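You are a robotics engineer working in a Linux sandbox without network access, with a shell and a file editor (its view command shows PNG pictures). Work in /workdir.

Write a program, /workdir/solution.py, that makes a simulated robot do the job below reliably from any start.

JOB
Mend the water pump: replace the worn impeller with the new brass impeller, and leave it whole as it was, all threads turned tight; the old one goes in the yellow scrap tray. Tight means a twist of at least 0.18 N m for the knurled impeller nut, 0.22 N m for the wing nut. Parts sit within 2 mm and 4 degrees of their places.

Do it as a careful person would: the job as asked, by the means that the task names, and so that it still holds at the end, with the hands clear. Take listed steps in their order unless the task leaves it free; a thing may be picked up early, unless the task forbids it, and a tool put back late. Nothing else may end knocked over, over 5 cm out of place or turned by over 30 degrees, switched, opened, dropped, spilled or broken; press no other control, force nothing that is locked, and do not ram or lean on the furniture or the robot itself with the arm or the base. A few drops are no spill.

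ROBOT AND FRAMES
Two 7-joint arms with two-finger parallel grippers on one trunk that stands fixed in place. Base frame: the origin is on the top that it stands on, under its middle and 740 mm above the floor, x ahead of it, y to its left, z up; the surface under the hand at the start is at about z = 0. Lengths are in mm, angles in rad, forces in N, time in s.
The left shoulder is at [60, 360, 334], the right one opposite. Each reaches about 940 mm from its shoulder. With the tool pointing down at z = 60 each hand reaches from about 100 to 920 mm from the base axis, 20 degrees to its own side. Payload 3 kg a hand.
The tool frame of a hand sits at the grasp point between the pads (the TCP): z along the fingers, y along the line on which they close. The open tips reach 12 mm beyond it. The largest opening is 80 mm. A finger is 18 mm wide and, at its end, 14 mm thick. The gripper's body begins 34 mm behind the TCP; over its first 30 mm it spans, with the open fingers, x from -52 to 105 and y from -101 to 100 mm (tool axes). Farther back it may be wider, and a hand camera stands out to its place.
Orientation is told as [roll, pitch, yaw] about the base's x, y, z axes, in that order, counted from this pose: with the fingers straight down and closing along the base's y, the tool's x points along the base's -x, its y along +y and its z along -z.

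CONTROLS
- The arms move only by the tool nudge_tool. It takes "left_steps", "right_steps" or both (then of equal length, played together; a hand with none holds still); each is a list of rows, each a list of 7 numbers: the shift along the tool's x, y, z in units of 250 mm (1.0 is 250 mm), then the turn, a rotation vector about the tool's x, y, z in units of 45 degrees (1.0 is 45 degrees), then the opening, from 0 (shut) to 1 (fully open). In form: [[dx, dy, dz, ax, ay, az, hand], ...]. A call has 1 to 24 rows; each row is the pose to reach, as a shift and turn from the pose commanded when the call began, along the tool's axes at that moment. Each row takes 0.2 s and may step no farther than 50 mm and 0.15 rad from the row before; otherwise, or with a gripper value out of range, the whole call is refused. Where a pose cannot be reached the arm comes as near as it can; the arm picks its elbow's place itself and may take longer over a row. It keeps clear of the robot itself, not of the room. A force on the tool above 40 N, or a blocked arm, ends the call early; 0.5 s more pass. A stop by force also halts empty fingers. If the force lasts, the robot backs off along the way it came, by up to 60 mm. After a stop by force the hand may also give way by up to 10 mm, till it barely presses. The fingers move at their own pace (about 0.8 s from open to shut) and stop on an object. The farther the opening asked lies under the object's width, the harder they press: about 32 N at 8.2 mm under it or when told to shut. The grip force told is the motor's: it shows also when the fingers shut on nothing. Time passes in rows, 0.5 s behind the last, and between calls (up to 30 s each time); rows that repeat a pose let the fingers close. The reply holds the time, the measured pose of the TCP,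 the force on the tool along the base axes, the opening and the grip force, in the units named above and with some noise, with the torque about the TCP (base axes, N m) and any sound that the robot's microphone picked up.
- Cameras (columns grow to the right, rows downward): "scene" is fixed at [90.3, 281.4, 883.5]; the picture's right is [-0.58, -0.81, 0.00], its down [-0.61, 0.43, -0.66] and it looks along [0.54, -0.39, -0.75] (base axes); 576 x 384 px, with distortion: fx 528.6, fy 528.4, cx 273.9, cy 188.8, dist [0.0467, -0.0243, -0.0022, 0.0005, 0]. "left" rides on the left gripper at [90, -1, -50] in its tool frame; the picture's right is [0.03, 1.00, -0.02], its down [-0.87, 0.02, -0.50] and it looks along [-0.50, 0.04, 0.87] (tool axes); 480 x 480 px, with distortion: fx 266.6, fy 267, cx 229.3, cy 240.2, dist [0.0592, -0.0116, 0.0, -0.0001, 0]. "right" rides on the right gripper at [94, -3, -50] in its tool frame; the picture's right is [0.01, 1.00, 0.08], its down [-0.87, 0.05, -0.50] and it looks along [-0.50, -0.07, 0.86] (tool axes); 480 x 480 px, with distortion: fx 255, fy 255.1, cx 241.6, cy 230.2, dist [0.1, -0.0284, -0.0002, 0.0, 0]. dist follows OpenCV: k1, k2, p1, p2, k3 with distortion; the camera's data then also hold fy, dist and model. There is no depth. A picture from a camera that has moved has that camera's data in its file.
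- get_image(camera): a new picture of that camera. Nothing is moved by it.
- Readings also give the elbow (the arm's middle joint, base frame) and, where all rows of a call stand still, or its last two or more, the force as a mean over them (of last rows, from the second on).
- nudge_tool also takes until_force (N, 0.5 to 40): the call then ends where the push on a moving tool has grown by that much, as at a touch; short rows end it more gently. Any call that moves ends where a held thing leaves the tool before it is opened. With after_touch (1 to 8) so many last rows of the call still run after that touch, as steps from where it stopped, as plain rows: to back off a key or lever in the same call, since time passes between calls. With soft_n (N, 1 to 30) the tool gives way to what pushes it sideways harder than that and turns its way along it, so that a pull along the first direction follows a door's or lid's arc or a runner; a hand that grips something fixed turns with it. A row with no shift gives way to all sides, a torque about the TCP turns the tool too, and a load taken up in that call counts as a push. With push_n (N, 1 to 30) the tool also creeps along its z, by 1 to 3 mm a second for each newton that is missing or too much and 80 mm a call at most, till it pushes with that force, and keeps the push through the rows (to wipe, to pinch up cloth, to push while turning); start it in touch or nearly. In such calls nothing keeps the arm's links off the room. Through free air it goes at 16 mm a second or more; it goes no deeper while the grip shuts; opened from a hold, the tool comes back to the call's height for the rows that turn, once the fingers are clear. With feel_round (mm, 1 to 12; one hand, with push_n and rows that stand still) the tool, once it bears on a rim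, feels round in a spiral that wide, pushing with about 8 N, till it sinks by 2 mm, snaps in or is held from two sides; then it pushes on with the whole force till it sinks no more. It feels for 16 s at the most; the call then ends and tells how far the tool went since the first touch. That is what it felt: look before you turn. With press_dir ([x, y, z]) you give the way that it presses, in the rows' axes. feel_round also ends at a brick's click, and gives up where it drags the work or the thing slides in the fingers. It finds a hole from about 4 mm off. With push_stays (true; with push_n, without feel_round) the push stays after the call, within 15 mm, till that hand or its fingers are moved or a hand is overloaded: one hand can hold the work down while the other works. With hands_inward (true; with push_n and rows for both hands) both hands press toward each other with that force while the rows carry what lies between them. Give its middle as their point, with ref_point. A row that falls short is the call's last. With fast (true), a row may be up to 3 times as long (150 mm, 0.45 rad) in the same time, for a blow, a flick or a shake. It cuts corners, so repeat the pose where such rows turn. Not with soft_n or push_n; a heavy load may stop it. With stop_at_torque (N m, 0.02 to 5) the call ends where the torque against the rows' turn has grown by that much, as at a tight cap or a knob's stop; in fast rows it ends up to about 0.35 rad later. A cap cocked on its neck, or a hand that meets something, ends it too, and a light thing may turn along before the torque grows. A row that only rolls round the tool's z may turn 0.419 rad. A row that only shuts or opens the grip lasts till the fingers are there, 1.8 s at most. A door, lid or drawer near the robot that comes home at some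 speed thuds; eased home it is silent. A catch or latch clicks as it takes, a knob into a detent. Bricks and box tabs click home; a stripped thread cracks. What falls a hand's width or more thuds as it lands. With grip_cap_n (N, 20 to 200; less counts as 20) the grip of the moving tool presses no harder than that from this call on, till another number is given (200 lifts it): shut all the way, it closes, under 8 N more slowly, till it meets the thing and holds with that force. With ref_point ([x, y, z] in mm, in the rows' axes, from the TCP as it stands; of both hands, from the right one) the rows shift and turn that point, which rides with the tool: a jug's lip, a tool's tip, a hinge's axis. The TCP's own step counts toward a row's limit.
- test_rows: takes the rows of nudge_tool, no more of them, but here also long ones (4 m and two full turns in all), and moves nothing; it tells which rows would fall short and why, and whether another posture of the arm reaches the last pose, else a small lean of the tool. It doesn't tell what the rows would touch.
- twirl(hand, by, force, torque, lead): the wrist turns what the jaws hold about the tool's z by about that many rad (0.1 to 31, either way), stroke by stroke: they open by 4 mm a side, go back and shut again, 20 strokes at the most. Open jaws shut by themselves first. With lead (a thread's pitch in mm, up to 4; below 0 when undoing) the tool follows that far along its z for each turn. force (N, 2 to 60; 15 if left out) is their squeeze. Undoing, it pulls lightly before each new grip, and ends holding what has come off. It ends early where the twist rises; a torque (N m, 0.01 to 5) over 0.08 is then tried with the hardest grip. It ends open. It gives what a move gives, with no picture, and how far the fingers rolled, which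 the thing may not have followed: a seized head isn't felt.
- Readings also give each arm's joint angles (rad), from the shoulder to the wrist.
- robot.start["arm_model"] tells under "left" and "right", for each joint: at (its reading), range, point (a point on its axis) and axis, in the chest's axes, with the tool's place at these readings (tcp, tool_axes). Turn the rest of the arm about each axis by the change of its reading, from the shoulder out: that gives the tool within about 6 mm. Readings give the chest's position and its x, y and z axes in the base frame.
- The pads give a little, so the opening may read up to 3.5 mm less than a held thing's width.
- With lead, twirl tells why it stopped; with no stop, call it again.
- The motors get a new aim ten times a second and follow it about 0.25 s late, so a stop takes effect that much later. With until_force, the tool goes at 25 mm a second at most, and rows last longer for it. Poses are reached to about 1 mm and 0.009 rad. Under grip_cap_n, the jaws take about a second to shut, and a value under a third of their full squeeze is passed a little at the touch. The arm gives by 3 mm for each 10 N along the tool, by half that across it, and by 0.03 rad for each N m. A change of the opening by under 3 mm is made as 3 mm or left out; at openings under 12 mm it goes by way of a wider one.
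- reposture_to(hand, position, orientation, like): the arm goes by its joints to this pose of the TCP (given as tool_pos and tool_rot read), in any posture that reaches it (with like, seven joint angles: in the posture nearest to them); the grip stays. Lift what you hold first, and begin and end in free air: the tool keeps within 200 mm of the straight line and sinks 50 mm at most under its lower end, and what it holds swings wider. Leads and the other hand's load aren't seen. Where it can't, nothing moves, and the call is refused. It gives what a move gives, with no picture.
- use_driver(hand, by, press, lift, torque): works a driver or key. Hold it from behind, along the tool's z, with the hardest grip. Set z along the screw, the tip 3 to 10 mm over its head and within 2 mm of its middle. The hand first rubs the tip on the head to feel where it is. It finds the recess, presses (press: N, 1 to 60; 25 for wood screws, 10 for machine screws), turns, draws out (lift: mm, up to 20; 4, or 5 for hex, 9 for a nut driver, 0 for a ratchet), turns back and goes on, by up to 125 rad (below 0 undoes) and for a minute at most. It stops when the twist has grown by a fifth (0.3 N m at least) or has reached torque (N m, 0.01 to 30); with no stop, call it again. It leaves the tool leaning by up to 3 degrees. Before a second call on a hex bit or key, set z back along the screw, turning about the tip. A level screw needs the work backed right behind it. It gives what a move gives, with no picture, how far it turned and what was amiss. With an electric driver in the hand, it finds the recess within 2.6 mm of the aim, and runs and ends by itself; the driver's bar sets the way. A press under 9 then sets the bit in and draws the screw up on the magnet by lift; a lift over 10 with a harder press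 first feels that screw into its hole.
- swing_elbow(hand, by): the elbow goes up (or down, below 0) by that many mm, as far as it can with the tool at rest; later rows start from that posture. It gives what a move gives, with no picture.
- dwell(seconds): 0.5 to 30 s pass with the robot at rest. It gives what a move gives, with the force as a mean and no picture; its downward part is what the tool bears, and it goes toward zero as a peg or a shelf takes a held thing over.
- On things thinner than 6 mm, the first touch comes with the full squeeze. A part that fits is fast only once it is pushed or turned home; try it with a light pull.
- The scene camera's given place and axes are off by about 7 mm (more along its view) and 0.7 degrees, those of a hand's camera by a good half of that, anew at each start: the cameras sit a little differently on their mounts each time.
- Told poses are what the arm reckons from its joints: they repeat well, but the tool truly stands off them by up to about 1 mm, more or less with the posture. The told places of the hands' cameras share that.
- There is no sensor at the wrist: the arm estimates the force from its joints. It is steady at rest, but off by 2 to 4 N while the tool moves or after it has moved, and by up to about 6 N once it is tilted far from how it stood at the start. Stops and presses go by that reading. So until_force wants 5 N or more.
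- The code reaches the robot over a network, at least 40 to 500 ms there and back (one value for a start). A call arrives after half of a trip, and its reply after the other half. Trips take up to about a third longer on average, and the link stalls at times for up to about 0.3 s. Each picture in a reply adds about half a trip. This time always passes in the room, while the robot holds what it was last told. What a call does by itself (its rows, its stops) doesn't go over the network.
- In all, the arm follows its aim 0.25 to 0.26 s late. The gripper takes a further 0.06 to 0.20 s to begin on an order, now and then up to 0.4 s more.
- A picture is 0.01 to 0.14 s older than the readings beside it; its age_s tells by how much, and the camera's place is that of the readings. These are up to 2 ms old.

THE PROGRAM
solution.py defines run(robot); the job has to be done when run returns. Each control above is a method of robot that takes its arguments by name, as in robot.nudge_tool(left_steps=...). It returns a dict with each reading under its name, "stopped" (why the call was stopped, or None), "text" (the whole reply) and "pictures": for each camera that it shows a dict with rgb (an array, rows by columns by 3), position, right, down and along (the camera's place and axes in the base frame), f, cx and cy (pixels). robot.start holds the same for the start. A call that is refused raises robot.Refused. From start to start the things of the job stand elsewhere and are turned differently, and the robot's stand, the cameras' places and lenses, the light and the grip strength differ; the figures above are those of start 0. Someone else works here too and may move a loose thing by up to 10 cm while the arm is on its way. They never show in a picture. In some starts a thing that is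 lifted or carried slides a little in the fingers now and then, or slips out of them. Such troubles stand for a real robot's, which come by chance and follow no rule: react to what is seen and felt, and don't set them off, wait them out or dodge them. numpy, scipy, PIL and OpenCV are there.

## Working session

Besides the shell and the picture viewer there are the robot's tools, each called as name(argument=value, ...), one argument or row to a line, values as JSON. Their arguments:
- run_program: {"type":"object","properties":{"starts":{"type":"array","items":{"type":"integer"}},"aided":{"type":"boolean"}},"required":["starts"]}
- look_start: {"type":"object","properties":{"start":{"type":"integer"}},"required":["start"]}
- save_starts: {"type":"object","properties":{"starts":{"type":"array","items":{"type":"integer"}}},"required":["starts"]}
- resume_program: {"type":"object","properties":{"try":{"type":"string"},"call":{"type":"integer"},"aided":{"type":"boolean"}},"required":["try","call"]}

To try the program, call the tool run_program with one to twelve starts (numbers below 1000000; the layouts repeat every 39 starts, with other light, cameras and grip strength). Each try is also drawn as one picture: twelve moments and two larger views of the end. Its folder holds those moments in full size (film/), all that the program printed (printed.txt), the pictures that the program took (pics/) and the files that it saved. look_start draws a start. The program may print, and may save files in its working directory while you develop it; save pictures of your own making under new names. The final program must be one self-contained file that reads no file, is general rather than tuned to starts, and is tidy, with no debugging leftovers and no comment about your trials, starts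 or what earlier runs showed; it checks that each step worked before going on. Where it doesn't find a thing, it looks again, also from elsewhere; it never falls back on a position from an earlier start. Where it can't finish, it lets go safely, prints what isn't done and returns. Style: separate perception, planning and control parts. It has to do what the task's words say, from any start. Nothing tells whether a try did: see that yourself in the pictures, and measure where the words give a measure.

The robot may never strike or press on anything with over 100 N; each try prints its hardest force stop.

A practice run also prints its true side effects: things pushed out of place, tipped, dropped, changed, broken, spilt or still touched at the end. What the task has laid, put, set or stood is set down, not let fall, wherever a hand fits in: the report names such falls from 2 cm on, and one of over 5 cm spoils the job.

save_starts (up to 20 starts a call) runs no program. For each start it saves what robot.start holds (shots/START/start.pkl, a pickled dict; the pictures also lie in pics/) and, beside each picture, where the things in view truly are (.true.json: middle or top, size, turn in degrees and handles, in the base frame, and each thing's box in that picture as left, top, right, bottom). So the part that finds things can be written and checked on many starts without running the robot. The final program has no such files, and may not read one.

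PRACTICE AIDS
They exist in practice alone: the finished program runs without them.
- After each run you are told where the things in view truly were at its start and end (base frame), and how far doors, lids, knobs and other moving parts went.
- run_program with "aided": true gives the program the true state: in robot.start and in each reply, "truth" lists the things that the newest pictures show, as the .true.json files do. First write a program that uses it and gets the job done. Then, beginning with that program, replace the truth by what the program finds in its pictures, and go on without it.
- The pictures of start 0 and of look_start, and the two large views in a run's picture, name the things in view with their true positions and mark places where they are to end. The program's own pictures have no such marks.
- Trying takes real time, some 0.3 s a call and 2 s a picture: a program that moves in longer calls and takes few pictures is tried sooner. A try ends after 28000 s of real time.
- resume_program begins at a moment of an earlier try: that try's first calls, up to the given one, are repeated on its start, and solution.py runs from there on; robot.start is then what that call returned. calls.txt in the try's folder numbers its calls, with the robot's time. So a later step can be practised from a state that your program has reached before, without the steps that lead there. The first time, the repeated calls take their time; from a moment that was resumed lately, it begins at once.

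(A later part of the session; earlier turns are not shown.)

```bash
cd /workdir; cat src/e_planning.py src/f_control.py
```

```text
# --------------------------------------------------------------------------------------
# Planning
# --------------------------------------------------------------------------------------

IMPOSSIBLE = 1000.0
TIP_LENGTH, FINGER_WIDTH, WIDEST = 12.0, 18.0, 80.0
CAMERA_AHEAD, CAMERA_BEHIND = 90.0, 50.0

# The underside of the hand as balls, in the tool's frame: body, plug, camera and wrist.
BALL = 10.0
HAND_BALLS = np.array([(x, y, z) for x in (-12, 12) for y in np.linspace(-91, 91, 11) for z in (-44, -85)]
                      + [(-42, y, z) for y in (-18, 0, 18) for z in (-55, -95)]
                      + [(x, y, -48) for x in (35, 57, 79, 100) for y in (-13, 13)]
                      + [42 * heading(k * PI / 5) + z * UP for k in range(10) for z in (-120, -170)])

# How far the hand can tip about its closing line, low over the bench; above 0 the camera sinks.
PITCHES = np.linspace(-0.85, 0.4, 11)


def pitched_pose(tips, yaw, pitch):
    """Hand pose that is straight over a point and has its finger tips as high as that."""
    height = TIP_LENGTH * math.cos(pitch) + FINGER_WIDTH / 2 * abs(math.sin(pitch))
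    return np.array([*tips + height * UP, *pitch * heading(yaw - PI / 2)[:2], yaw])


def cheapest(options, complaint):
    """The best of options that each begin with their cost."""
    cost, *choice = min(options, key=lambda option: option[0])
    if cost >= IMPOSSIBLE:
        raise Setback(complaint)
    return choice


class Reach:
    """What one arm can reach."""
    SHORTEST, LONGEST = 215.0, 713.0
    WRIST_BEHIND, WRIST_ASIDE = 207.0, 88.0
    ROLL = 2.35

    def __init__(self, start, side):
        chest, axes = np.array(start["chest position"]), np.array(start["chest axes"])
        model = start["arm_model"][side]
        self.rest, self.hinges = np.array(model["at"]), model["axis"] @ axes
        self.pivots = chest + model["point"] @ axes
        self.tool = chest + model["tcp"] @ axes, (model["tool_axes"] @ axes).T
        self.shoulder = self.pivots[1]
        self.handedness = np.sign(self.hinges[0, 2])
        self.roll_middle = -self.handedness * np.mean(model["range"][6])

    def tool_at(self, joints):
        position, axes = self.tool
        turns = turn(self.hinges * (joints - self.rest)[:, None])
        for pivot, rotation in zip(self.pivots[::-1], turns[::-1]):
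            position, axes = pivot + rotation @ (position - pivot), rotation @ axes
        return position, axes

    def posture(self, pose):
        """Joint angles for a pose that have the elbow straight up, between shoulder and wrist."""
        def miss(joints):
            position, axes = self.tool_at(joints)
            return np.r_[(position - pose[:3]) / 200, (axes - hand_axes(pose)).ravel(), joints[2]]

        swing, roll = self.handedness * np.array([self.bearing(pose), self.bearing(pose) - pose[5]])
        return least_squares(miss, [swing, 0.3, 0, 1.8, 0, 1.0, roll], max_nfev=30).x

    def bearing(self, position):
        return yaw_of(position[:3] - self.shoulder)

    def middle_yaw(self, position):
        return self.bearing(position) + self.roll_middle

    def overreach(self, pose):
        """How much too far the wrist is from the shoulder; below 0, how much too near."""
        back = -hand_axes(pose)[:, 2]
        wrist = pose[:3] + self.WRIST_BEHIND * back - self.shoulder
        across = wrist - (wrist @ back) * back
        wrist -= self.WRIST_ASIDE * across / np.linalg.norm(across)
        nearest_going_up = math.hypot(*wrist[:2], max(wrist[2], 0))
        return max(np.linalg.norm(wrist) - self.LONGEST, 0) + min(nearest_going_up - self.SHORTEST, 0)

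    def leaned(self, pose):
        """The pose, with the fingers tipped outward or inward as far as it takes to reach it."""
        pose = np.array(pose, float)
        for _ in range(60):
            way = np.sign(self.overreach(pose))
            if not way:
                break
            pose[3:5] += 0.01 * way * heading(self.bearing(pose) - PI / 2)[:2]
        return pose

    def yaws(self, position, yaw, period):
        """All yaws that the wrist can take there and that differ from yaw by whole periods."""
        middle = self.middle_yaw(position)
        lowest = middle - self.ROLL
        return np.arange(lowest + (yaw - lowest) % period, middle + self.ROLL, period)

    def viewpoint(self, target, height, yaw, slant, tilt=0.0):
        """Pose that has the camera at a height over the target, which it sees at a slant."""
        pose = np.array([0, 0, 0, *tilt * heading(yaw + PI / 2)[:2], yaw])
        camera = target + height * (UP + math.tan(slant) * heading(yaw + PI))
        pose[:3] = camera - hand_axes(pose) @ (CAMERA_AHEAD, 0, -CAMERA_BEHIND)
        return self.leaned(pose)


@dataclass
class Hold:
    """How a part sits in the hand: its foot and axes in the tool's frame."""
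    position: np.ndarray
    axes: np.ndarray

    @classmethod
    def of(cls, part, pose):
        axes = hand_axes(pose)
        return cls((part.position - pose[:3]) @ axes, axes.T @ part.axes)

    def hand_for(self, position, axes, yaw_near):
        tool = axes @ self.axes.T
        return hand_pose(position - tool @ self.position, tool, yaw_near)

    def part_at(self, part, pose):
        axes = hand_axes(pose)
        return replace(part, position=pose[:3] + axes @ self.position, axes=axes @ self.axes)


@dataclass
class Goal:
    """Where a part's foot is to go, and the yaws that it may have there."""
    position: np.ndarray
    yaws: np.ndarray


ANY_YAW = np.arange(24) * PI / 12


class Planner:
    """Chooses places and hand poses that keep clear of all that is known on the bench."""

    def __init__(self, reach, pump, bench, tray, parts):
        self.reach, self.pump, self.bench, self.tray, self.parts = reach, pump, bench, tray, parts

    def pump_discs(self):
        discs = [(0, 0, 58, COVER.seat), (0, 0, 4, SHAFT_TOP), (-18, -75, 15, 143), (-18, -100, 20, 146)]
        discs += [(x, 0, *size) for x in (-STUD_OFFSET, STUD_OFFSET) for size in ((13, COVER.seat), (4, STUD_TOP))]
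        discs += [(x, y, 24, 14) for x in (-56, -19, 19, 56) for y in (-56, -19, 19, 56)]
        return [(*self.pump.at(x, y, 0)[:2], radius * self.pump.scale, self.pump.at(x, y, top)[2])
                for x, y, radius, top in discs]

    @staticmethod
    def part_discs(part):
        return [(*(part.position + part.axes[:, 0] * x * part.scale)[:2], radius * part.scale,
                 part.position[2] + height * part.scale) for x, radius, height in part.kind.discs]

    def tray_discs(self):
        walls = repeated(4, line((0.49, -0.49, 0), (0.49, 0.49, 0), 14))
        points = placed(walls, self.tray.position, yawed(self.tray.yaw), self.tray.side)[:, 0]
        return [(x, y, 4, z + TRAY_RIM + 3) for x, y, z in points]

    def obstacles(self, but):
        loose = [disc for part in self.parts if part is not but for disc in self.part_discs(part)]
        return np.concatenate([self.pump_discs() + self.tray_discs() + loose, self.bench.leaflet])

    def has_room(self, part, seen):
        """False if a part was seen where something else is."""
        obstacles = self.obstacles(part)
        return not ((apart(obstacles, seen.middle) < obstacles[:, 2] - 5) & (obstacles[:, 3] > seen.middle[2])).any()

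    def clearance(self, pose, opening, obstacles):
        """Smallest gap between the hand, coming down to the pose, and the obstacles."""
        fingers = [(0, side * (opening / 2 + y), z) for side in (-1, 1) for y, z in ((7, 2), (10, -18), (22, -20))]
        axes, obstacles = hand_axes(pose), obstacles[apart(obstacles, pose) < 300]
        wrist = -180 * axes[:, 2] - Reach.WRIST_ASIDE * heading(self.reach.bearing(pose))
        centres = pose[:3] + np.vstack([np.vstack([HAND_BALLS, fingers]) @ axes.T, wrist])
        beside = apart(centres[:, None], obstacles) - obstacles[:, 2]
        gaps = np.maximum(beside, centres[:, 2:] - obstacles[:, 3]).min(1, initial=np.inf)
        return min(gaps[:-1].min() - BALL, gaps[-1] - 65)

    def strain(self, pose, opening, obstacles):
        """Cost of a pose, from the wrist's roll, the lean and the nearness of any obstacles."""
        roll = abs(pose[5] - self.reach.middle_yaw(pose))
        if roll > Reach.ROLL + 0.1 or any(self.reach.overreach(changed(pose, rise)) for rise in (0, 20)):
            return np.inf
        gap = np.inf if obstacles is None else self.clearance(pose, opening, obstacles)
        return roll ** 2 + 60 * np.linalg.norm(pose[3:5]) + 0.2 * max(0, 25 - gap) ** 2 + IMPOSSIBLE * (gap < 0)

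    def placing(self, part, hold, goal):
        """Cost and hand pose for putting a held part at its goal."""
        obstacles = self.obstacles(part) if apart(goal.position, part.seat) else None
        middle = self.reach.middle_yaw(goal.position)
        poses = [hold.hand_for(goal.position, yawed(yaw), middle) for yaw in goal.yaws]
        costs = [self.strain(pose, opening_for(part), obstacles) for pose in poses]
        return min(costs), poses[int(np.argmin(costs))]

    def grasp(self, part, goal):
        """Hand pose for taking a standing part so that it can be put at its goal, or None."""
        obstacles, options = None if part.on_pump else self.obstacles(part), []
        for yaw in self.reach.yaws(part.position, part.yaw, PI / 12):
            askew = abs(wrap(yaw - part.yaw, PI))
            if part.toppled or part.kind is WING_NUT and askew > 0.55:
                continue
            for pitch in np.arange(-8, 9) * 0.04:
                pose = pitched_pose(part.position + part.kind.tips * part.scale * UP, yaw, pitch)
                cost = self.strain(pose, opening_for(part), obstacles)
                options.append((cost + {WING_NUT: 40, COVER: 10}.get(part.kind, 0) * askew, pose))
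        best_cost, best = IMPOSSIBLE, None
        for cost, pose in sorted(options, key=lambda option: option[0]):
            if cost < best_cost:
                cost += self.placing(part, Hold.of(part, pose), goal)[0]
            if cost < best_cost:
                best_cost, best = cost, pose
        return best

    def rough_grasp(self, part):
        """Hand pose and opening for taking a part however it lies, so as to set it more upright."""
        points, obstacles, options = part.outline()[:, 0], self.obstacles(part), []
        handle = points[part.kind.outline[:, 0, 2] > part.kind.tips - 4]
        obstacles = obstacles[obstacles[:, 3] > part.middle[2] + 10]
        for yaw in self.reach.yaws(part.position, yaw_of(part.axes[:, 2 if part.toppled else 0]), PI / 12):
            closing = heading(yaw + PI / 2)
            ends = np.array([handle[handle @ way > (handle @ way).max() - 1.5].mean(0) for way in (closing, -closing)])
            opening = np.ptp(handle @ closing) + 10
            askew = np.linalg.norm(np.cross(ends[0] - ends[1], closing)) / opening
            tips = np.array([*ends.mean(0)[:2], max(points[:, 2].min(), ends[:, 2].min() - 10)])
            for pitch in PITCHES:
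                corner = np.sign(pitch) * np.clip(9 - 13 * abs(pitch), -3, 3.5) * heading(yaw)
                pose = pitched_pose(tips + corner, yaw, pitch)
                upright = (turn(np.outer(pitch - PITCHES, closing)) @ part.axes[:, 2])[:, 2].max()
                cost = 60 * askew + 200 * math.acos(min(upright, 0.99)) + self.strain(pose, opening, obstacles)
                options.append((cost, pose, opening))
        return cheapest(options, f"the hand cannot get at the {part.name}")

    def righting(self, part, hold):
        """Hand pose for putting a held part on a free spot, as upright as the hand can."""
        spot, obstacles, options = self.parking(part).position, self.obstacles(part), []
        for yaw in self.reach.yaws(spot, 0, PI / 12):
            for pitch in PITCHES:
                pose = pitched_pose(spot, yaw, pitch)
                there = hold.part_at(part, pose)
                pose[2] += spot[2] - min(spot[2], there.position[2], there.outline()[:, 0, 2].min())
                askew = abs(wrap(there.yaw - self.pump.yaw, PI)) * (part.kind is COVER)
                options.append((300 * there.tilt + 30 * askew + self.strain(pose, 55, obstacles), pose))
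        return cheapest(options, f"the hand cannot put the {part.name} down")[0]

    def lookout(self, part, place, roll, level):
        """The lowest pose, clear of everything, from which the camera sees a part at a place."""
        yaw, obstacles = self.reach.middle_yaw(place) + roll, self.obstacles(part)
        for height in np.arange(105 + part.kind.radius, 400, 15):
            pose = self.reach.viewpoint(place, height, yaw, math.atan2(CAMERA_AHEAD - 15, height))
            if pose[2] > level or self.clearance(pose, WIDEST, obstacles) > 20:
                break
        return pose

    def search_centres(self, start):
        """Places on the bench to search from, nearest to the start first, all clear of the walls."""
        spots = grid((*start[:2], self.bench.z), 700, 20).reshape(-1, 3)
        tall = self.bench.leaflet[self.bench.leaflet[:, 3] > self.bench.z + 150]
        spots = spots[(self.bench.room(spots) > 30) & (np.abs(apart(spots, self.reach.shoulder) - 550) < 230)]
        spots = spots[(apart(spots[:, None], tall).min(1, initial=np.inf) > 170)
                      & ((spots - self.pump.position) @ heading(self.pump.yaw + PI / 2) > -130)]
        return spots[peaks(-apart(spots, start), spots, 170, 7)]

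    def hiding_places(self, part, centre):
        """Places on the bench round a centre, and on top of the pump, where a part may have landed."""
        bench = self.bench.round_about(centre, 230)
        others = np.array([disc for other in self.parts if other is not part and not other.on_pump
                           for disc in self.part_discs(other)] + [(*self.pump.position[:2], 50, 0)])
        closed = any(other.kind is COVER and other.on_pump and other is not part for other in self.parts)
        height, radius = (151, 78) if closed else (131, 42) if part.kind.thread else (148, 60)
        top = grid(self.pump.at(0, 0, height), radius * part.scale, 4).reshape(-1, 3)
        return (bench[(apart(bench[:, None], others) > others[:, 2]).all(1)],
                top[apart(top, self.pump.position) < radius * part.scale])

    def free_spot(self, part, reserved=()):
        """A place on the bench with room round it, near the pump and within easy reach."""
        spots = grid(self.pump.position, 500, 10).reshape(-1, 3)
        spots = spots[(self.bench.room(spots) > 20) & ~self.tray.holds(spots)]
        things = np.array([*self.obstacles(part), *reserved])
        gaps, edges = [], []
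        for x, radius, _ in part.kind.discs:
            centres = spots + heading(self.pump.yaw) * x * part.scale
            gaps.append((apart(centres[:, None], things) - things[:, 2]).min(1) - radius * part.scale)
            edges.append(self.bench.room(centres) - radius * part.scale)
        gap, edge = np.min(gaps, 0), np.min(edges, 0)
        tall = things[things[:, 3] > self.bench.z + 45]
        elbow_room = (apart(spots[:, None], tall) - tall[:, 2]).min(1)
        stretch = apart(spots, self.reach.shoulder)
        lacks = [(35 - gap) / 3, (70 - edge) / 8, (125 - elbow_room) / 10,
                 (stretch - 720) / 10, (380 - stretch) / 15]
        cost = sum(np.maximum(lack, 0) ** 2 for lack in lacks) + apart(spots, self.pump.position) / 50
        cost[(gap < 5) | (edge < 10) | (stretch > 785) | (stretch < 200)] = np.inf
        if not np.isfinite(cost).any():
            raise GiveUp(f"there is no room on the bench for the {part.name}")
        return spots[cost.argmin()]

    def parking(self, part):
        if part.kind is COVER:
            return Goal(self.free_spot(part), np.array([part.yaw + wrap(self.pump.yaw - part.yaw, PI)]))
        reserved = [disc for cover in self.parts if cover.kind is COVER and cover.on_pump
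                    for disc in self.part_discs(replace(cover, position=self.free_spot(cover)))]
        return Goal(self.free_spot(part, reserved), ANY_YAW)

    def rests(self, part):
        return not part.toppled and part.position[2] < self.bench.z + TRAY_FLOOR + 3

    def scrapping(self, part):
        play = self.tray.side / 2 - part.kind.radius * part.scale - 12
        outward = np.clip(310 - apart(self.tray.position, self.reach.shoulder), 0, play)
        shift = outward * heading(self.reach.bearing(self.tray.position))
        return Goal(self.tray.position + shift + TRAY_FLOOR * UP, ANY_YAW)

    def seating(self, part):
        if part.kind.thread:
            return Goal(part.seat + part.kind.thread * part.scale * UP, ANY_YAW)
        period = 2 * PI if part.kind is COVER else part.kind.period
        return Goal(part.seat, self.pump.yaw + np.arange(0, 2 * PI - 0.01, period))


def opening_for(part):
    return part.kind.width * part.scale + 15


# --------------------------------------------------------------------------------------
# Control: one arm
# --------------------------------------------------------------------------------------

def stations(start, end, stride=45.0, swing=0.4):
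    """Poses from start to end, in steps that a row may take."""
    span = end - start
    shift, lean, roll = np.linalg.norm(span[:3]), np.linalg.norm(span[3:5]), abs(span[5])
    count = max(shift / stride, (lean + roll) / min(swing, 0.14))
    if lean < 1e-9:
        count = min(count, max(shift / min(stride, 0.8), roll / swing))
    count = max(1, math.ceil(count))
    return [start + span * (k + 1) / count for k in range(count)]


class Arm:
    """Moves one hand by absolute poses, and keeps its last readings."""

    def __init__(self, robot, side):
        self.robot, self.side, self.reply = robot, side, robot.start
        self.reach = Reach(robot.start, side)
        self.mount = np.zeros(6)
        self.aim = self.pose
        self.opening = self.width
        self.elbow_astray = False
        self.first_bearing = self.reach.bearing(self.aim)

    def reading(self, name):
        return np.array(self.reply[f"{self.side}_{name}"], float)

    @property
    def pose(self):
        position = self.reading("tool_pos")
        axes = Rotation.from_euler("xyz", self.reading("tool_rot")).as_matrix() @ FINGERS_DOWN
        return hand_pose(position, axes, self.reach.middle_yaw(position))

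    @property
    def width(self):
        return float(self.reading("width"))

    def command(self, control, **arguments):
        try:
            self.reply = control(**arguments)
        except self.robot.Refused as refusal:
            raise Setback(f"the arm refused a move ({refusal})") from None
        sideways = heading(self.reach.bearing(self.pose) + PI / 2)
        self.elbow_astray |= abs((self.reading("elbow") - self.reach.shoulder) @ sideways) > 70
        if not self.opening and "left the tool" in str(self.reply["stopped"]):
            self.aim = self.pose
            raise Setback("it slipped out of the fingers")
        return not self.reply["stopped"]

    def play(self, poses, **options):
        """Run through the poses; False if the arm was stopped or fell short on the way."""
        for first in range(0, len(poses), 24):
            batch, axes = poses[first:first + 24], hand_axes(self.aim)
            rows = [np.r_[(pose[:3] - self.aim[:3]) @ axes / 250,
                          Rotation.from_matrix(axes.T @ hand_axes(pose)).as_rotvec() / (PI / 4),
                          np.clip(self.opening / WIDEST, 0, 1)].tolist() for pose in batch]
            ran = self.command(self.robot.nudge_tool, **{f"{self.side}_steps": rows}, **options)
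            exact = ran and "push_n" not in options and "out of reach" not in self.reply["text"]
            self.aim = batch[-1] if exact else self.pose
            if not ran or np.linalg.norm((self.aim - batch[-1])[:3]) > 4:
                return False
        return True

    def go(self, *poses, stride=45.0, swing=0.4, **options):
        path = [self.aim]
        for pose in poses:
            path += stations(path[-1], pose, stride, swing)
        return self.play(path[1:], **options)

    def insist(self, *poses, **options):
        if not self.go(*poses, **options):
            raise Setback("the arm was stopped on its way")

    def grip(self, opening):
        self.opening = opening
        self.play([self.aim])

    def swing_to(self, pose):
        """Move by the joints, so that the elbow stays up and away from the walls."""
        orientation = Rotation.from_matrix(hand_axes(pose) @ FINGERS_DOWN).as_euler("xyz")
        ran = self.command(self.robot.reposture_to, hand=self.side, position=pose[:3].tolist(),
                           orientation=orientation.tolist(), like=self.reach.posture(pose).tolist())
        self.aim, self.elbow_astray = pose if ran else self.pose, not ran
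        if not ran:
            raise Setback("the arm was stopped on its way")

    def travel(self, pose, level, free_down_to=np.inf):
        """Up to a safe level, across, and down again while feeling for obstacles."""
        start, end = (self.reach.leaned(changed(p, z=max(p[2], level))) for p in (self.aim, pose))
        if start[2] > self.aim[2] + 2 or self.opening > self.width + 3:
            self.insist(start, stride=25)
        if self.opening and (self.elbow_astray or np.linalg.norm(end[:3] - start[:3]) > 25):
            self.swing_to(end)
        else:
            yaw = end[5] + wrap(self.reach.bearing(start) - self.reach.bearing(end))
            if self.elbow_astray or abs(yaw - start[5]) > 0.2:
                self.swing_to(changed(start, yaw=yaw))
            self.insist(end)
        if max(pose[2], free_down_to) < level - 30:
            self.insist(self.reach.leaned(changed(pose, z=max(pose[2], free_down_to))), stride=20)
        if pose[2] < self.aim[2]:
            self.insist(pose, stride=20, until_force=14)

    def settle(self, pose):
        """Come down to a pose in stages, each making up for the error of the one before."""
        for height in (8, 4, 0):
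            self.insist(changed(pose, rise=height), stride=5, until_force=10)
            if height:
                self.aim = self.aim + 0.7 * (self.pose - self.aim)

    def lower(self, pose):
        """Go down gently to a touch or a little past the pose; return the height left over it."""
        self.go(changed(pose, rise=-4), stride=1.5, until_force=7)
        return self.pose[2] - pose[2]

    def feel_in(self):
        """Feel round for the hole and push the held part down into it."""
        down = (-UP @ hand_axes(self.aim)).tolist()
        self.play([self.aim] * 3, push_n=8, feel_round=4, press_dir=down)

    def unload_twist(self, opening):
        """Open the fingers and return the clockwise twist that they were giving."""
        loaded = self.reading("moment")[2]
        self.grip(opening)
        return loaded - self.reading("moment")[2]

    def look(self):
        view = View(self.robot.get_image(camera=self.side)["pictures"][self.side])
        view.correct(self.mount)
        view.hide_fingers(self.pose, self.width)
        return view

    def fold_away(self):
        position = self.reach.shoulder + 260 * heading(self.first_bearing) + 245 * UP
        self.swing_to(upright_pose(position, self.first_bearing))
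```

```bash
cd /workdir; cat src/g_job.py; cat dev/debug.py
```

```text
# --------------------------------------------------------------------------------------
# Control: turning the nuts
# --------------------------------------------------------------------------------------

UNDO, DO_UP = 1, -1


class WingNutDriver:
    """Turns a wing nut with the half open fingers as a fork, half a turn at each stroke."""
    PLAY = 0.73
    STROKE = PI + 0.4
    TIGHT = 0.42

    def __init__(self, arm, nut, level):
        self.arm, self.nut, self.level = arm, nut, level
        self.fork, self.free = 20 * nut.scale, 20 * nut.scale + 12
        self.middle = arm.reach.middle_yaw(nut.seat)
        seated = upright_pose(nut.seat + (nut.kind.height * nut.scale + 4.5) * UP, self.middle)
        self.seated = changed(arm.reach.leaned(changed(seated, rise=20)), rise=-20)

    def engage(self, rise, yaw):
        self.arm.opening = self.fork
        self.arm.travel(changed(self.seated, rise + 18, yaw=yaw), self.level)
        self.arm.settle(changed(self.seated, rise, yaw=yaw))

    def spin(self, way, turns):
        """Turn the nut; True if it was stopped by a rising twist, with the fork still on it."""
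        arm, nut = self.arm, self.nut
        first, last = self.middle - way * self.STROKE / 2, self.middle + way * self.STROKE / 2
        rise, highest = nut.rise, max(nut.rise, (nut.kind.thread + 0.5) * nut.scale)
        self.engage(rise, first + way * ((way * (nut.yaw - first) + 0.35) % PI - 0.35))
        for left in reversed(range(math.ceil(2 * turns) + 1)):
            if way == UNDO and not left:
                last = arm.reach.bearing(nut.seat) + self.PLAY
            share = max(0, abs(last - arm.aim[5]) - 0.4) / (2 * PI)
            rise = np.clip(rise + way * share * nut.kind.pitch * nut.scale, 0, highest)
            swing, limit = (0.4, 1.6) if way == UNDO else (0.4 if rise > 0.3 else 0.06, 0.5)
            if not arm.go(changed(self.seated, rise, yaw=last), swing=swing, stop_at_torque=limit):
                return True
            eased, over = last - way * 0.14, rise + 12 + 35 * np.linalg.norm(self.seated[3:5])
            way_back = [changed(self.seated, height, yaw=yaw)
                        for height, yaw in ((rise, eased), (over, eased), (over, first), (rise, first))]
            anew = arm.elbow_astray
            if not arm.go(*way_back[:2 if anew or not left else 4], until_force=14):
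                break
            if anew and left:
                self.engage(rise, first)
        return False

    def tighten(self):
        """Wind the nut home in small steps; return the twist that it took."""
        arm = self.arm
        slack = arm.reading("moment")[2]
        for _ in range(9):
            pose = changed(self.seated, z=min(arm.aim[2], self.seated[2] + 1), yaw=arm.aim[5] - 0.05)
            arm.go(pose)
            if arm.reading("moment")[2] - min(slack, 0.2) > self.TIGHT + 0.2:
                break
        return arm.unload_twist(self.free)


class KnurledNutDriver:
    """Turns the knurled nut by gripping it, stroke by stroke."""
    STROKE = 4.5
    TIGHT = 0.24

    def __init__(self, arm, nut, level):
        self.arm, self.nut, self.level = arm, nut, level
        self.free = nut.kind.width * nut.scale + 10
        self.middle = arm.reach.middle_yaw(nut.seat)
        self.seated = upright_pose(nut.seat + (nut.kind.tips * nut.scale + TIP_LENGTH) * UP, self.middle)

    def engage(self, rise, yaw):
        self.arm.opening = self.free
        self.arm.travel(changed(self.seated, rise + 22, yaw=yaw), self.level)
        self.arm.settle(changed(self.seated, rise, yaw=yaw))

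    def spin(self, way, turns):
        """Turn the nut; True if it was stopped by a rising twist or has had all its turns."""
        arm, nut = self.arm, self.nut
        first, last = self.middle - way * self.STROKE / 2, self.middle + way * self.STROKE / 2
        rise, highest = nut.rise, max(nut.rise, nut.kind.thread * nut.scale)
        share = self.STROKE / (2 * PI)
        self.engage(rise, first)
        for left in reversed(range(math.ceil(turns / share))):
            rise = np.clip(rise + way * share * nut.kind.pitch * nut.scale, 0, highest)
            arm.grip(0)
            if arm.width < 0.8 * nut.kind.width * nut.scale:
                raise Setback("the fingers missed it")
            if not arm.go(changed(self.seated, rise, yaw=last), stop_at_torque=1.6 if way == UNDO else 0.5):
                break
            arm.grip(self.free)
            if left and arm.elbow_astray:
                self.engage(rise, first)
            elif left:
                arm.insist(changed(self.seated, rise, yaw=first))
        return True

    def tighten(self):
        """Twist the nut with a fresh grip till it has twice held firm; return the last twist."""
        arm, twists = self.arm, [0.0]
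        for more in (0.15, 0.2, 0.33, 0.1, 0.2, 0.15, 0.25):
            arm.grip(0)
            arm.go(changed(arm.aim, yaw=arm.aim[5] - more), swing=0.05)
            twist = arm.unload_twist(self.free)
            if min(twist, max(twists)) >= self.TIGHT:
                return twist
            twists.append(twist)
            if arm.aim[5] < self.middle - self.STROKE / 2:
                arm.insist(changed(arm.aim, yaw=arm.aim[5] + PI / 2))
        return 0.0


# --------------------------------------------------------------------------------------
# Control: the job
# --------------------------------------------------------------------------------------

SEEN, FOUND = 0.29, 0.4


class Repair:
    def __init__(self, robot):
        self.robot = robot
        self.arms = [Arm(robot, side) for side in ("left", "right")]
        self.arm = self.plan = self.held = self.hold = None
        self.level = 380.0

    def use(self, arm):
        if arm is not self.arm:
            next(other for other in self.arms if other is not arm).fold_away()
        self.arm = arm
        arm.opening = WIDEST

    def nearest_arm(self, position):
        return min(self.arms, key=lambda arm: apart(arm.reach.shoulder, position))

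    def look(self, target, height, roll, slant=0.5, tilt=0.0):
        reach = self.arm.reach
        self.arm.travel(reach.viewpoint(target, height, reach.middle_yaw(target) + roll, slant, tilt),
                        self.level)
        return self.arm.look()

    def find_pump(self):
        views = [View(picture) for picture in self.robot.start["pictures"].values()]
        tried = []
        while len(tried) < 8:
            spot = next(spot for spot in pump_candidates(views, 30)
                        if all(apart(spot, other) > 50 for other in tried))
            tried.append(spot)
            self.use(self.nearest_arm(spot))
            for roll in (-self.arm.reach.roll_middle, self.arm.reach.roll_middle):
                views.append(self.look(spot + PUMP_TOP * UP, 240, roll, 0.35))
                pump = sight_pump(views[-1], spot)
                if pump:
                    return pump
            views.append(View(self.robot.get_image(camera="scene")["pictures"]["scene"]))
        raise GiveUp("the pump was not found")

    def circle(self, pump):
        """Look at the pump from all round; measure it and the hand's camera."""
        arm = self.arm
        way = np.sign(arm.reach.roll_middle)
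        self.level = 330.0
        middle = pump.position - 150 * heading(yaw_of(pump.position))
        wide = [self.look(middle, 380 + 35 * (k % 2), way * roll, 0.52 - 0.45 * (k % 2), 0.45 * (k % 2))
                for k, roll in enumerate(np.linspace(-2.2, 2.2, 6))]
        pump, mount = measure_pump(wide, pump, arm.mount)
        self.level = pump.at(0, 0, PUMP_TOP)[2] + 40
        close = [self.look(pump.at(0, 0, PUMP_TOP), 120 - 25 * (k % 2), way * roll, 0.55 + 0.15 * (k % 2))
                 for k, roll in enumerate(np.linspace(2.2, -2.2, 4))]
        pump, arm.mount = measure_pump(wide + close, pump, mount)
        return pump, wide, close

    def survey(self):
        """Measure the pump, map the bench and find the loose things."""
        pump = self.find_pump()
        self.use(self.nearest_arm(max((pump.at(x, 0, 0) for x in (-STUD_OFFSET, STUD_OFFSET)), key=np.linalg.norm)))
        pump, wide, close = self.circle(pump)
        bench = Bench(wide + close, pump)

        def part(name, kind, x=0.0):
            seat = pump.at(x, 0, kind.seat)
            return Part(name, kind, pump.scale, seat, seat, yawed(pump.yaw))

        self.wing_nuts = [part("first wing nut", WING_NUT, -STUD_OFFSET),
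                          part("second wing nut", WING_NUT, STUD_OFFSET)]
        self.cover, self.nut = part("cover", COVER), part("knurled nut", KNURLED_NUT)
        self.worn, new = part("worn impeller", IMPELLER), part("brass impeller", IMPELLER)
        tray = find_tray(wide, bench)
        if not tray:
            raise Setback("the scrap tray is not in sight")
        places = likely_places(wide, new, bench.round_about(pump.position, 500), 6)
        score, self.new = best_first(locate_standing(wide, new, place, tray) for place in places)[0]
        if score < FOUND:
            raise Setback("the brass impeller is not in sight")
        bench.add_top(tray.holds(bench.places) | (apart(bench.places, self.new.position) < 50))
        parts = [*self.wing_nuts, self.cover, self.nut, self.worn, self.new]
        self.plan = Planner(self.arm.reach, pump, bench, tray, parts)
        return True

    def see_on_pump(self, part):
        """Look at the part's seat from two sides; True if it is there."""
        roll = math.copysign(1.3, self.arm.aim[5] - self.arm.reach.middle_yaw(part.seat))
        height = self.level + CAMERA_BEHIND - part.seat[2]
        views = [self.look(part.seat, height, roll * side, math.atan2(CAMERA_AHEAD, height)) for side in (1, -1)]
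        return self.believe(part, *locate_on_seat(views, part))

    @staticmethod
    def believe(part, score, seen):
        if score > SEEN:
            part.position, part.axes, part.lost = seen.position, seen.axes, False
        return score > SEEN

    def reach_to(self, pose, hang=TIP_LENGTH):
        """Bring the hand to a pose, passing over everything unless it is nearly there."""
        arm = self.arm
        nearby = apart(arm.aim, pose) < 20 and abs(arm.aim[5] - pose[5]) < 0.15
        pose = arm.reach.leaned(pose)
        if nearby:
            arm.insist(arm.reach.leaned(changed(pose, z=max(pose[2], arm.aim[2]))), pose, stride=20, until_force=14)
        elif apart(pose, self.plan.pump.position) < 170:
            arm.travel(pose, self.level + max(0, hang - 25))
        else:
            arm.travel(pose, self.level + max(0, hang - 25), self.plan.bench.z + 75 + hang)

    def see_on_bench(self, part, goal):
        """Look closely from where the hand would take the part; True if it stands there."""
        arm = self.arm
        beside = np.linalg.norm(arm.aim[:3] - part.position) < 80
        pose = arm.aim if beside else self.plan.grasp(part, goal)
        if pose is None:
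            return self.inspect(part, part)
        arm.opening = opening_for(part)
        self.reach_to(changed(pose, z=part.position[2] + part.kind.height + part.kind.radius / 2 + 42))
        arm.grip(WIDEST)
        centre = np.array([*part.position[:2], self.plan.bench.z])
        return self.believe(part, *locate_standing([arm.look()], part, centre, self.plan.tray))

    def inspect(self, part, guess):
        """Look at a guessed place from three sides; True if the part stands or lies there."""
        plan, views = self.plan, []
        self.arm.opening = WIDEST
        for roll in (2.1, 0, -2.1):
            self.reach_to(plan.lookout(part, guess.middle, roll, self.level))
            views.append(self.arm.look())
        ground = guess.middle - UP * part.kind.height * part.scale / 2
        if ground[2] > plan.bench.z + 60:
            standing = locate_on_seat(views, part)
        else:
            for view in views:
                view.hide(plan.pump.body())
            standing = locate_standing(views, part, np.array([*ground[:2], plan.bench.z]), plan.tray)
        lying = locate_lying(views, part, ground, (-4, 0, 4))
        score, seen = standing if standing[0] > lying[0] - 0.06 else lying
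        return score > FOUND and plan.has_room(part, seen) and self.believe(part, score, seen)

    def hunt(self, part):
        """Search the bench and the top of the pump, outward from where the part last was."""
        plan, ruled_out = self.plan, []
        for centre in plan.search_centres(part.position):
            self.arm.opening = WIDEST
            height = self.level + CAMERA_BEHIND + 30 - centre[2]
            views = [self.look(centre, height, roll, 0.35) for roll in np.linspace(-2.2, 2.2, 4)]
            bench, top = plan.hiding_places(part, centre)
            count, heights = (10, (-6, 0, 6)) if part.kind.thread else (3, range(-18, 19, 6))
            guesses = [locate_lying(views, part, place, heights) for place in likely_places(views, part, top, count)]
            for view in views:
                view.hide(plan.pump.body())
            guesses += [locate_lying(views, part, place, (0,)) for place in likely_places(views, part, bench, count)]
            for score, guess in best_first(guesses)[:5]:
                if score > 0.25 and plan.has_room(part, guess) and all(apart(guess.middle, place) > 15 for place in ruled_out):
                    if self.inspect(part, guess):
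                        return
                    ruled_out.append(guess.middle)
        raise GiveUp(f"the {part.name} was not found")

    def find(self, part, goal_for):
        if part.lost or not (self.see_on_pump(part) if part.on_pump else self.see_on_bench(part, goal_for(part))):
            part.lost = True
            self.hunt(part)

    def driver(self, nut):
        return (WingNutDriver if nut.kind is WING_NUT else KnurledNutDriver)(self.arm, nut, self.level)

    def unscrew(self, nut):
        driver = self.driver(nut)
        driver.spin(UNDO, max(0.0, nut.kind.thread - nut.rise / nut.scale) / nut.kind.pitch + 1)
        self.arm.grip(driver.free)

    def screw_down(self, nut):
        """Turn a nut down its thread; return the twist that it took at the end."""
        driver = self.driver(nut)
        home = driver.spin(DO_UP, max(nut.rise, 0) / (nut.kind.pitch * nut.scale) + 0.7)
        return driver.tighten() if home else 0.0

    def seize(self, part, narrowest, widest):
        """Shut the fingers on a part and lift it a little."""
        arm, grasp = self.arm, self.arm.aim
        arm.grip(0)
        if not narrowest < arm.width < widest:
            part.lost = not part.on_pump
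            raise Setback(f"the fingers missed the {part.name}")
        self.held, self.hold = part, Hold.of(part, arm.pose)
        if not arm.go(changed(grasp, rise=8), stride=1.6, until_force=14):
            arm.go(grasp)
            self.held = self.hold = None
            raise Setback(f"the {part.name} does not come away")

    def take(self, part, grasp):
        arm = self.arm
        arm.opening = opening_for(part)
        self.reach_to(changed(grasp, rise=(part.kind.height - part.kind.tips) * part.scale + 8))
        arm.settle(grasp)
        self.seize(part, *np.array([0.8, 1.2]) * part.kind.width * part.scale)
        self.hold.position[1] = 0
        if part.on_pump:
            arm.insist(changed(grasp, rise=20 if part.kind.thread else 48), stride=5, until_force=14)

    def bring_out(self, part):
        """Take a part that has toppled or lies awkwardly, and put it down in the open."""
        arm = self.arm
        grasp, arm.opening = self.plan.rough_grasp(part)
        self.reach_to(changed(grasp, rise=30))
        part.lost = True
        arm.lower(grasp)
        self.seize(part, 3, WIDEST)
        self.put_aside()

    def put_aside(self):
        pose = self.plan.righting(self.held, self.hold)
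        self.reach_to(changed(pose, rise=15), self.held.kind.height)
        self.arm.lower(pose)
        self.release()

    def check_hold(self):
        """See how the part sits in the fingers now."""
        pose = self.arm.pose
        score, seen = locate_in_hand(self.arm.look(), self.hold.part_at(self.held, pose))
        if score > SEEN:
            self.hold = Hold.of(seen, pose)

    def carry(self, part, goal, clear):
        """Bring the held part to a height over its goal; return the hand's pose at the goal."""
        cost, pose = self.plan.placing(part, self.hold, goal)
        if cost >= IMPOSSIBLE:
            self.put_aside()
            raise Setback(f"the {part.name} needs another grip")
        self.reach_to(changed(pose, rise=clear + 14), self.hold.position[2])
        self.check_hold()
        there = self.hold.part_at(part, pose)
        yaw = there.yaw if goal.yaws is ANY_YAW else min(goal.yaws, key=lambda yaw: abs(wrap(yaw - there.yaw)))
        pose = self.hold.hand_for(goal.position, yawed(yaw), pose[5])
        self.arm.settle(changed(pose, rise=clear))
        return pose

    def height_over(self, goal):
        self.check_hold()
        return self.hold.part_at(self.held, self.arm.pose).position[2] - goal.position[2]

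    def release(self):
        part = self.held
        there = self.hold.part_at(part, self.arm.pose)
        part.position, part.axes, part.fallen = there.position, yawed(there.yaw), False
        self.arm.grip(self.arm.width + 12)
        self.held = self.hold = None
        self.arm.go(changed(self.arm.aim, rise=25), stride=7)

    def set_down(self, part, goal):
        pose = self.carry(part, goal, 5)
        if self.arm.lower(pose) > 4 and self.height_over(goal) > 4:
            raise Setback("something lies under it")
        self.release()

    def put_on(self, part, goal):
        arm, kind = self.arm, part.kind
        depth = (kind.entry - kind.seat - kind.thread) * part.scale
        slack = min(0.45 * depth, 3.5)
        pose = self.carry(part, goal, depth + 3)
        if arm.lower(pose) > slack:
            arm.feel_in()
            if self.height_over(goal) > slack:
                raise Setback("it does not go on")
        self.release()

    def transfer(self, part, goal_for, put, arrived):
        """True if a part is seen at its goal; else take it and put it there."""
        if not self.held:
            self.find(part, goal_for)
            if arrived(part) and not part.fallen:
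                return True
            if part.on_pump and part.kind.thread:
                self.unscrew(part)
                self.find(part, goal_for)
            grasp = self.plan.grasp(part, goal_for(part))
            if grasp is None:
                self.bring_out(part)
                return False
            self.take(part, grasp)
        put(part, goal_for(part))
        return False

    def recover(self):
        """Find out whether the hand still holds its part, and get it clear."""
        arm, part = self.arm, self.held
        if part:
            arm.grip(0)
            if arm.width < 3:
                there = self.hold.part_at(part, arm.pose)
                part.position, part.axes = there.position, yawed(there.yaw)
                part.lost = part.fallen = True
                self.held = self.hold = None
        if not self.held:
            arm.grip(max(arm.opening, arm.width + 12))
        arm.go(arm.reach.leaned(changed(arm.aim, z=max(arm.aim[2], self.level))), stride=15)
        if self.held and self.held.lost:
            self.put_aside()

    def park(self, part):
        plan = self.plan
        return self.transfer(part, plan.parking, self.set_down,
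                             lambda part: plan.rests(part) and not plan.tray.holds(part.position))

    def scrap(self, part):
        def put_in_tray(part, _goal):
            views = [self.look(plan.tray.position, self.level + 110, roll, 0.12) for roll in (-0.9, 0.9)]
            plan.tray = find_tray(views, plan.bench) or plan.tray
            self.set_down(part, plan.scrapping(part))

        plan = self.plan
        return self.transfer(part, plan.scrapping, put_in_tray,
                             lambda part: plan.rests(part) and plan.tray.holds(part.position))

    def fit(self, part):
        if not self.transfer(part, self.plan.seating, self.put_on, self.plan.pump.bears):
            return False
        if not part.kind.thread:
            return True
        if part.rise < 1.2 and part.twist >= self.driver(part).TIGHT:
            print(f"{part.name}: tight at {part.twist:.2f} N m")
            return True
        part.twist = self.screw_down(part)
        return False

    def pursue(self, step, *parts, tries=20):
        """Repeat a step till it finds nothing left to do; after a setback, get clear first."""
        trouble = None
        for _ in range(tries):
            try:
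                if trouble:
                    self.recover()
                trouble = None
                if step(*parts):
                    return
            except Setback as setback:
                trouble = setback
                print(f"{setback}; trying again")
        raise GiveUp(trouble or "it did not come right")

    def run(self):
        self.pursue(self.survey, tries=3)
        for part in (*self.wing_nuts, self.cover, self.nut):
            self.pursue(self.park, part)
        self.pursue(self.scrap, self.worn)
        for part in (self.new, self.nut, self.cover, *self.wing_nuts):
            self.pursue(self.fit, part)
        self.look(self.plan.tray.position, 420, 0)


def run(robot):
    try:
        Repair(robot).run()
        print("done")
    except GiveUp as reason:
        print(f"not done: {reason}")


# ---- development harness ----
import pickle as _pk, sys as _sys, time as _time, traceback as _tb
_log = open("log.pkl", "wb")
_state = {"n": 0, "job": None}
def _put(**k):
    _pk.dump(k, _log); _log.flush()
def _stack():
    f = _sys._getframe(2); out = []
    while f:
        if f.f_globals is globals() and not f.f_code.co_name.startswith(("<", "_")): out.append(f.f_code.co_name)
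        f = f.f_back
    return [n for n in out[::-1] if n not in ("run", "play", "go", "insist", "transfer", "command")]
class _Proxy:
    def __init__(s, r): s._r = r; s.start = r.start; s.Refused = r.Refused
    def __getattr__(s, name):
        def _call(**kw):
            rep = getattr(s._r, name)(**kw); _state["n"] += 1; j = _state["job"]
            slim = {k: v for k, v in rep.items() if k != "pictures"}
            pics = {c: {k: v for k, v in p.items() if k != "rgb"} for c, p in (rep.get("pictures") or {}).items()}
            for c, p in (rep.get("pictures") or {}).items(): pics[c]["png"] = cv2.imencode(".png", np.asarray(p["rgb"], np.uint8))[1]
            arm = j and j.arm
            _put(kind="call", n=_state["n"], name=name, kw=kw, rep=slim, pics=pics, stack=_stack(), cpu=_time.process_time(),
                 side=arm and arm.side, pose=arm and arm.pose, width=arm and arm.width, mount=arm and arm.mount,
                 held=j and j.held and j.held.name, hold=j and j.hold and (j.hold.position.copy(), j.hold.axes.copy()))
            return rep
        return _call
def _wrap(name):
    f = globals()[name]
    def _g(*a, **k):
        r = f(*a, **k)
        def flat(x):
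            if isinstance(x, Part): return dict(name=x.name, position=x.position, axes=x.axes, seat=x.seat, scale=x.scale)
            if isinstance(x, (Pump, Tray, Hold)): return dict(vars(x))
            if isinstance(x, (tuple, list)): return [flat(y) for y in x]
            return x if isinstance(x, (float, int, np.ndarray, np.floating, str, type(None))) else None
        _put(kind="see", n=_state["n"], name=name, result=flat(r), args=flat(a), stack=_stack())
        return r
    globals()[name] = _g
for _n in ("sight_pump", "measure_pump", "find_tray", "locate_on_seat", "locate_in_hand", "locate_standing", "locate_lying"):
    if _n in globals(): _wrap(_n)
_init = Repair.__init__
def _init2(s, r): _init(s, r); _state["job"] = s
Repair.__init__ = _init2
_print = print
def print(*a):
    _put(kind="print", n=_state["n"], text=" ".join(map(str, a))); _print(_state["n"], *a)
_run = run
def run(robot):
    _put(kind="start", rep={k: v for k, v in robot.start.items() if k != "pictures"})
    try: _run(_Proxy(robot))
    except Exception as e: print("CRASH", repr(e)[:200], [f"{f.name}:{f.lineno}" for f in _tb.extract_tb(e.__traceback__)[-4:]])
    j = _state["job"]
    if j and j.plan: _put(kind="bench", top=np.packbits(j.plan.bench.top), shape=j.plan.bench.top.shape, wood=j.plan.bench.wood, standing=j.plan.bench.leaflet)
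def print(*a):
    _put(kind="print", n=_state["n"], text=" ".join(map(str, a)))
    if "trying again" not in str(a) and "tight at" not in str(a): _print(_state["n"], *a)
```

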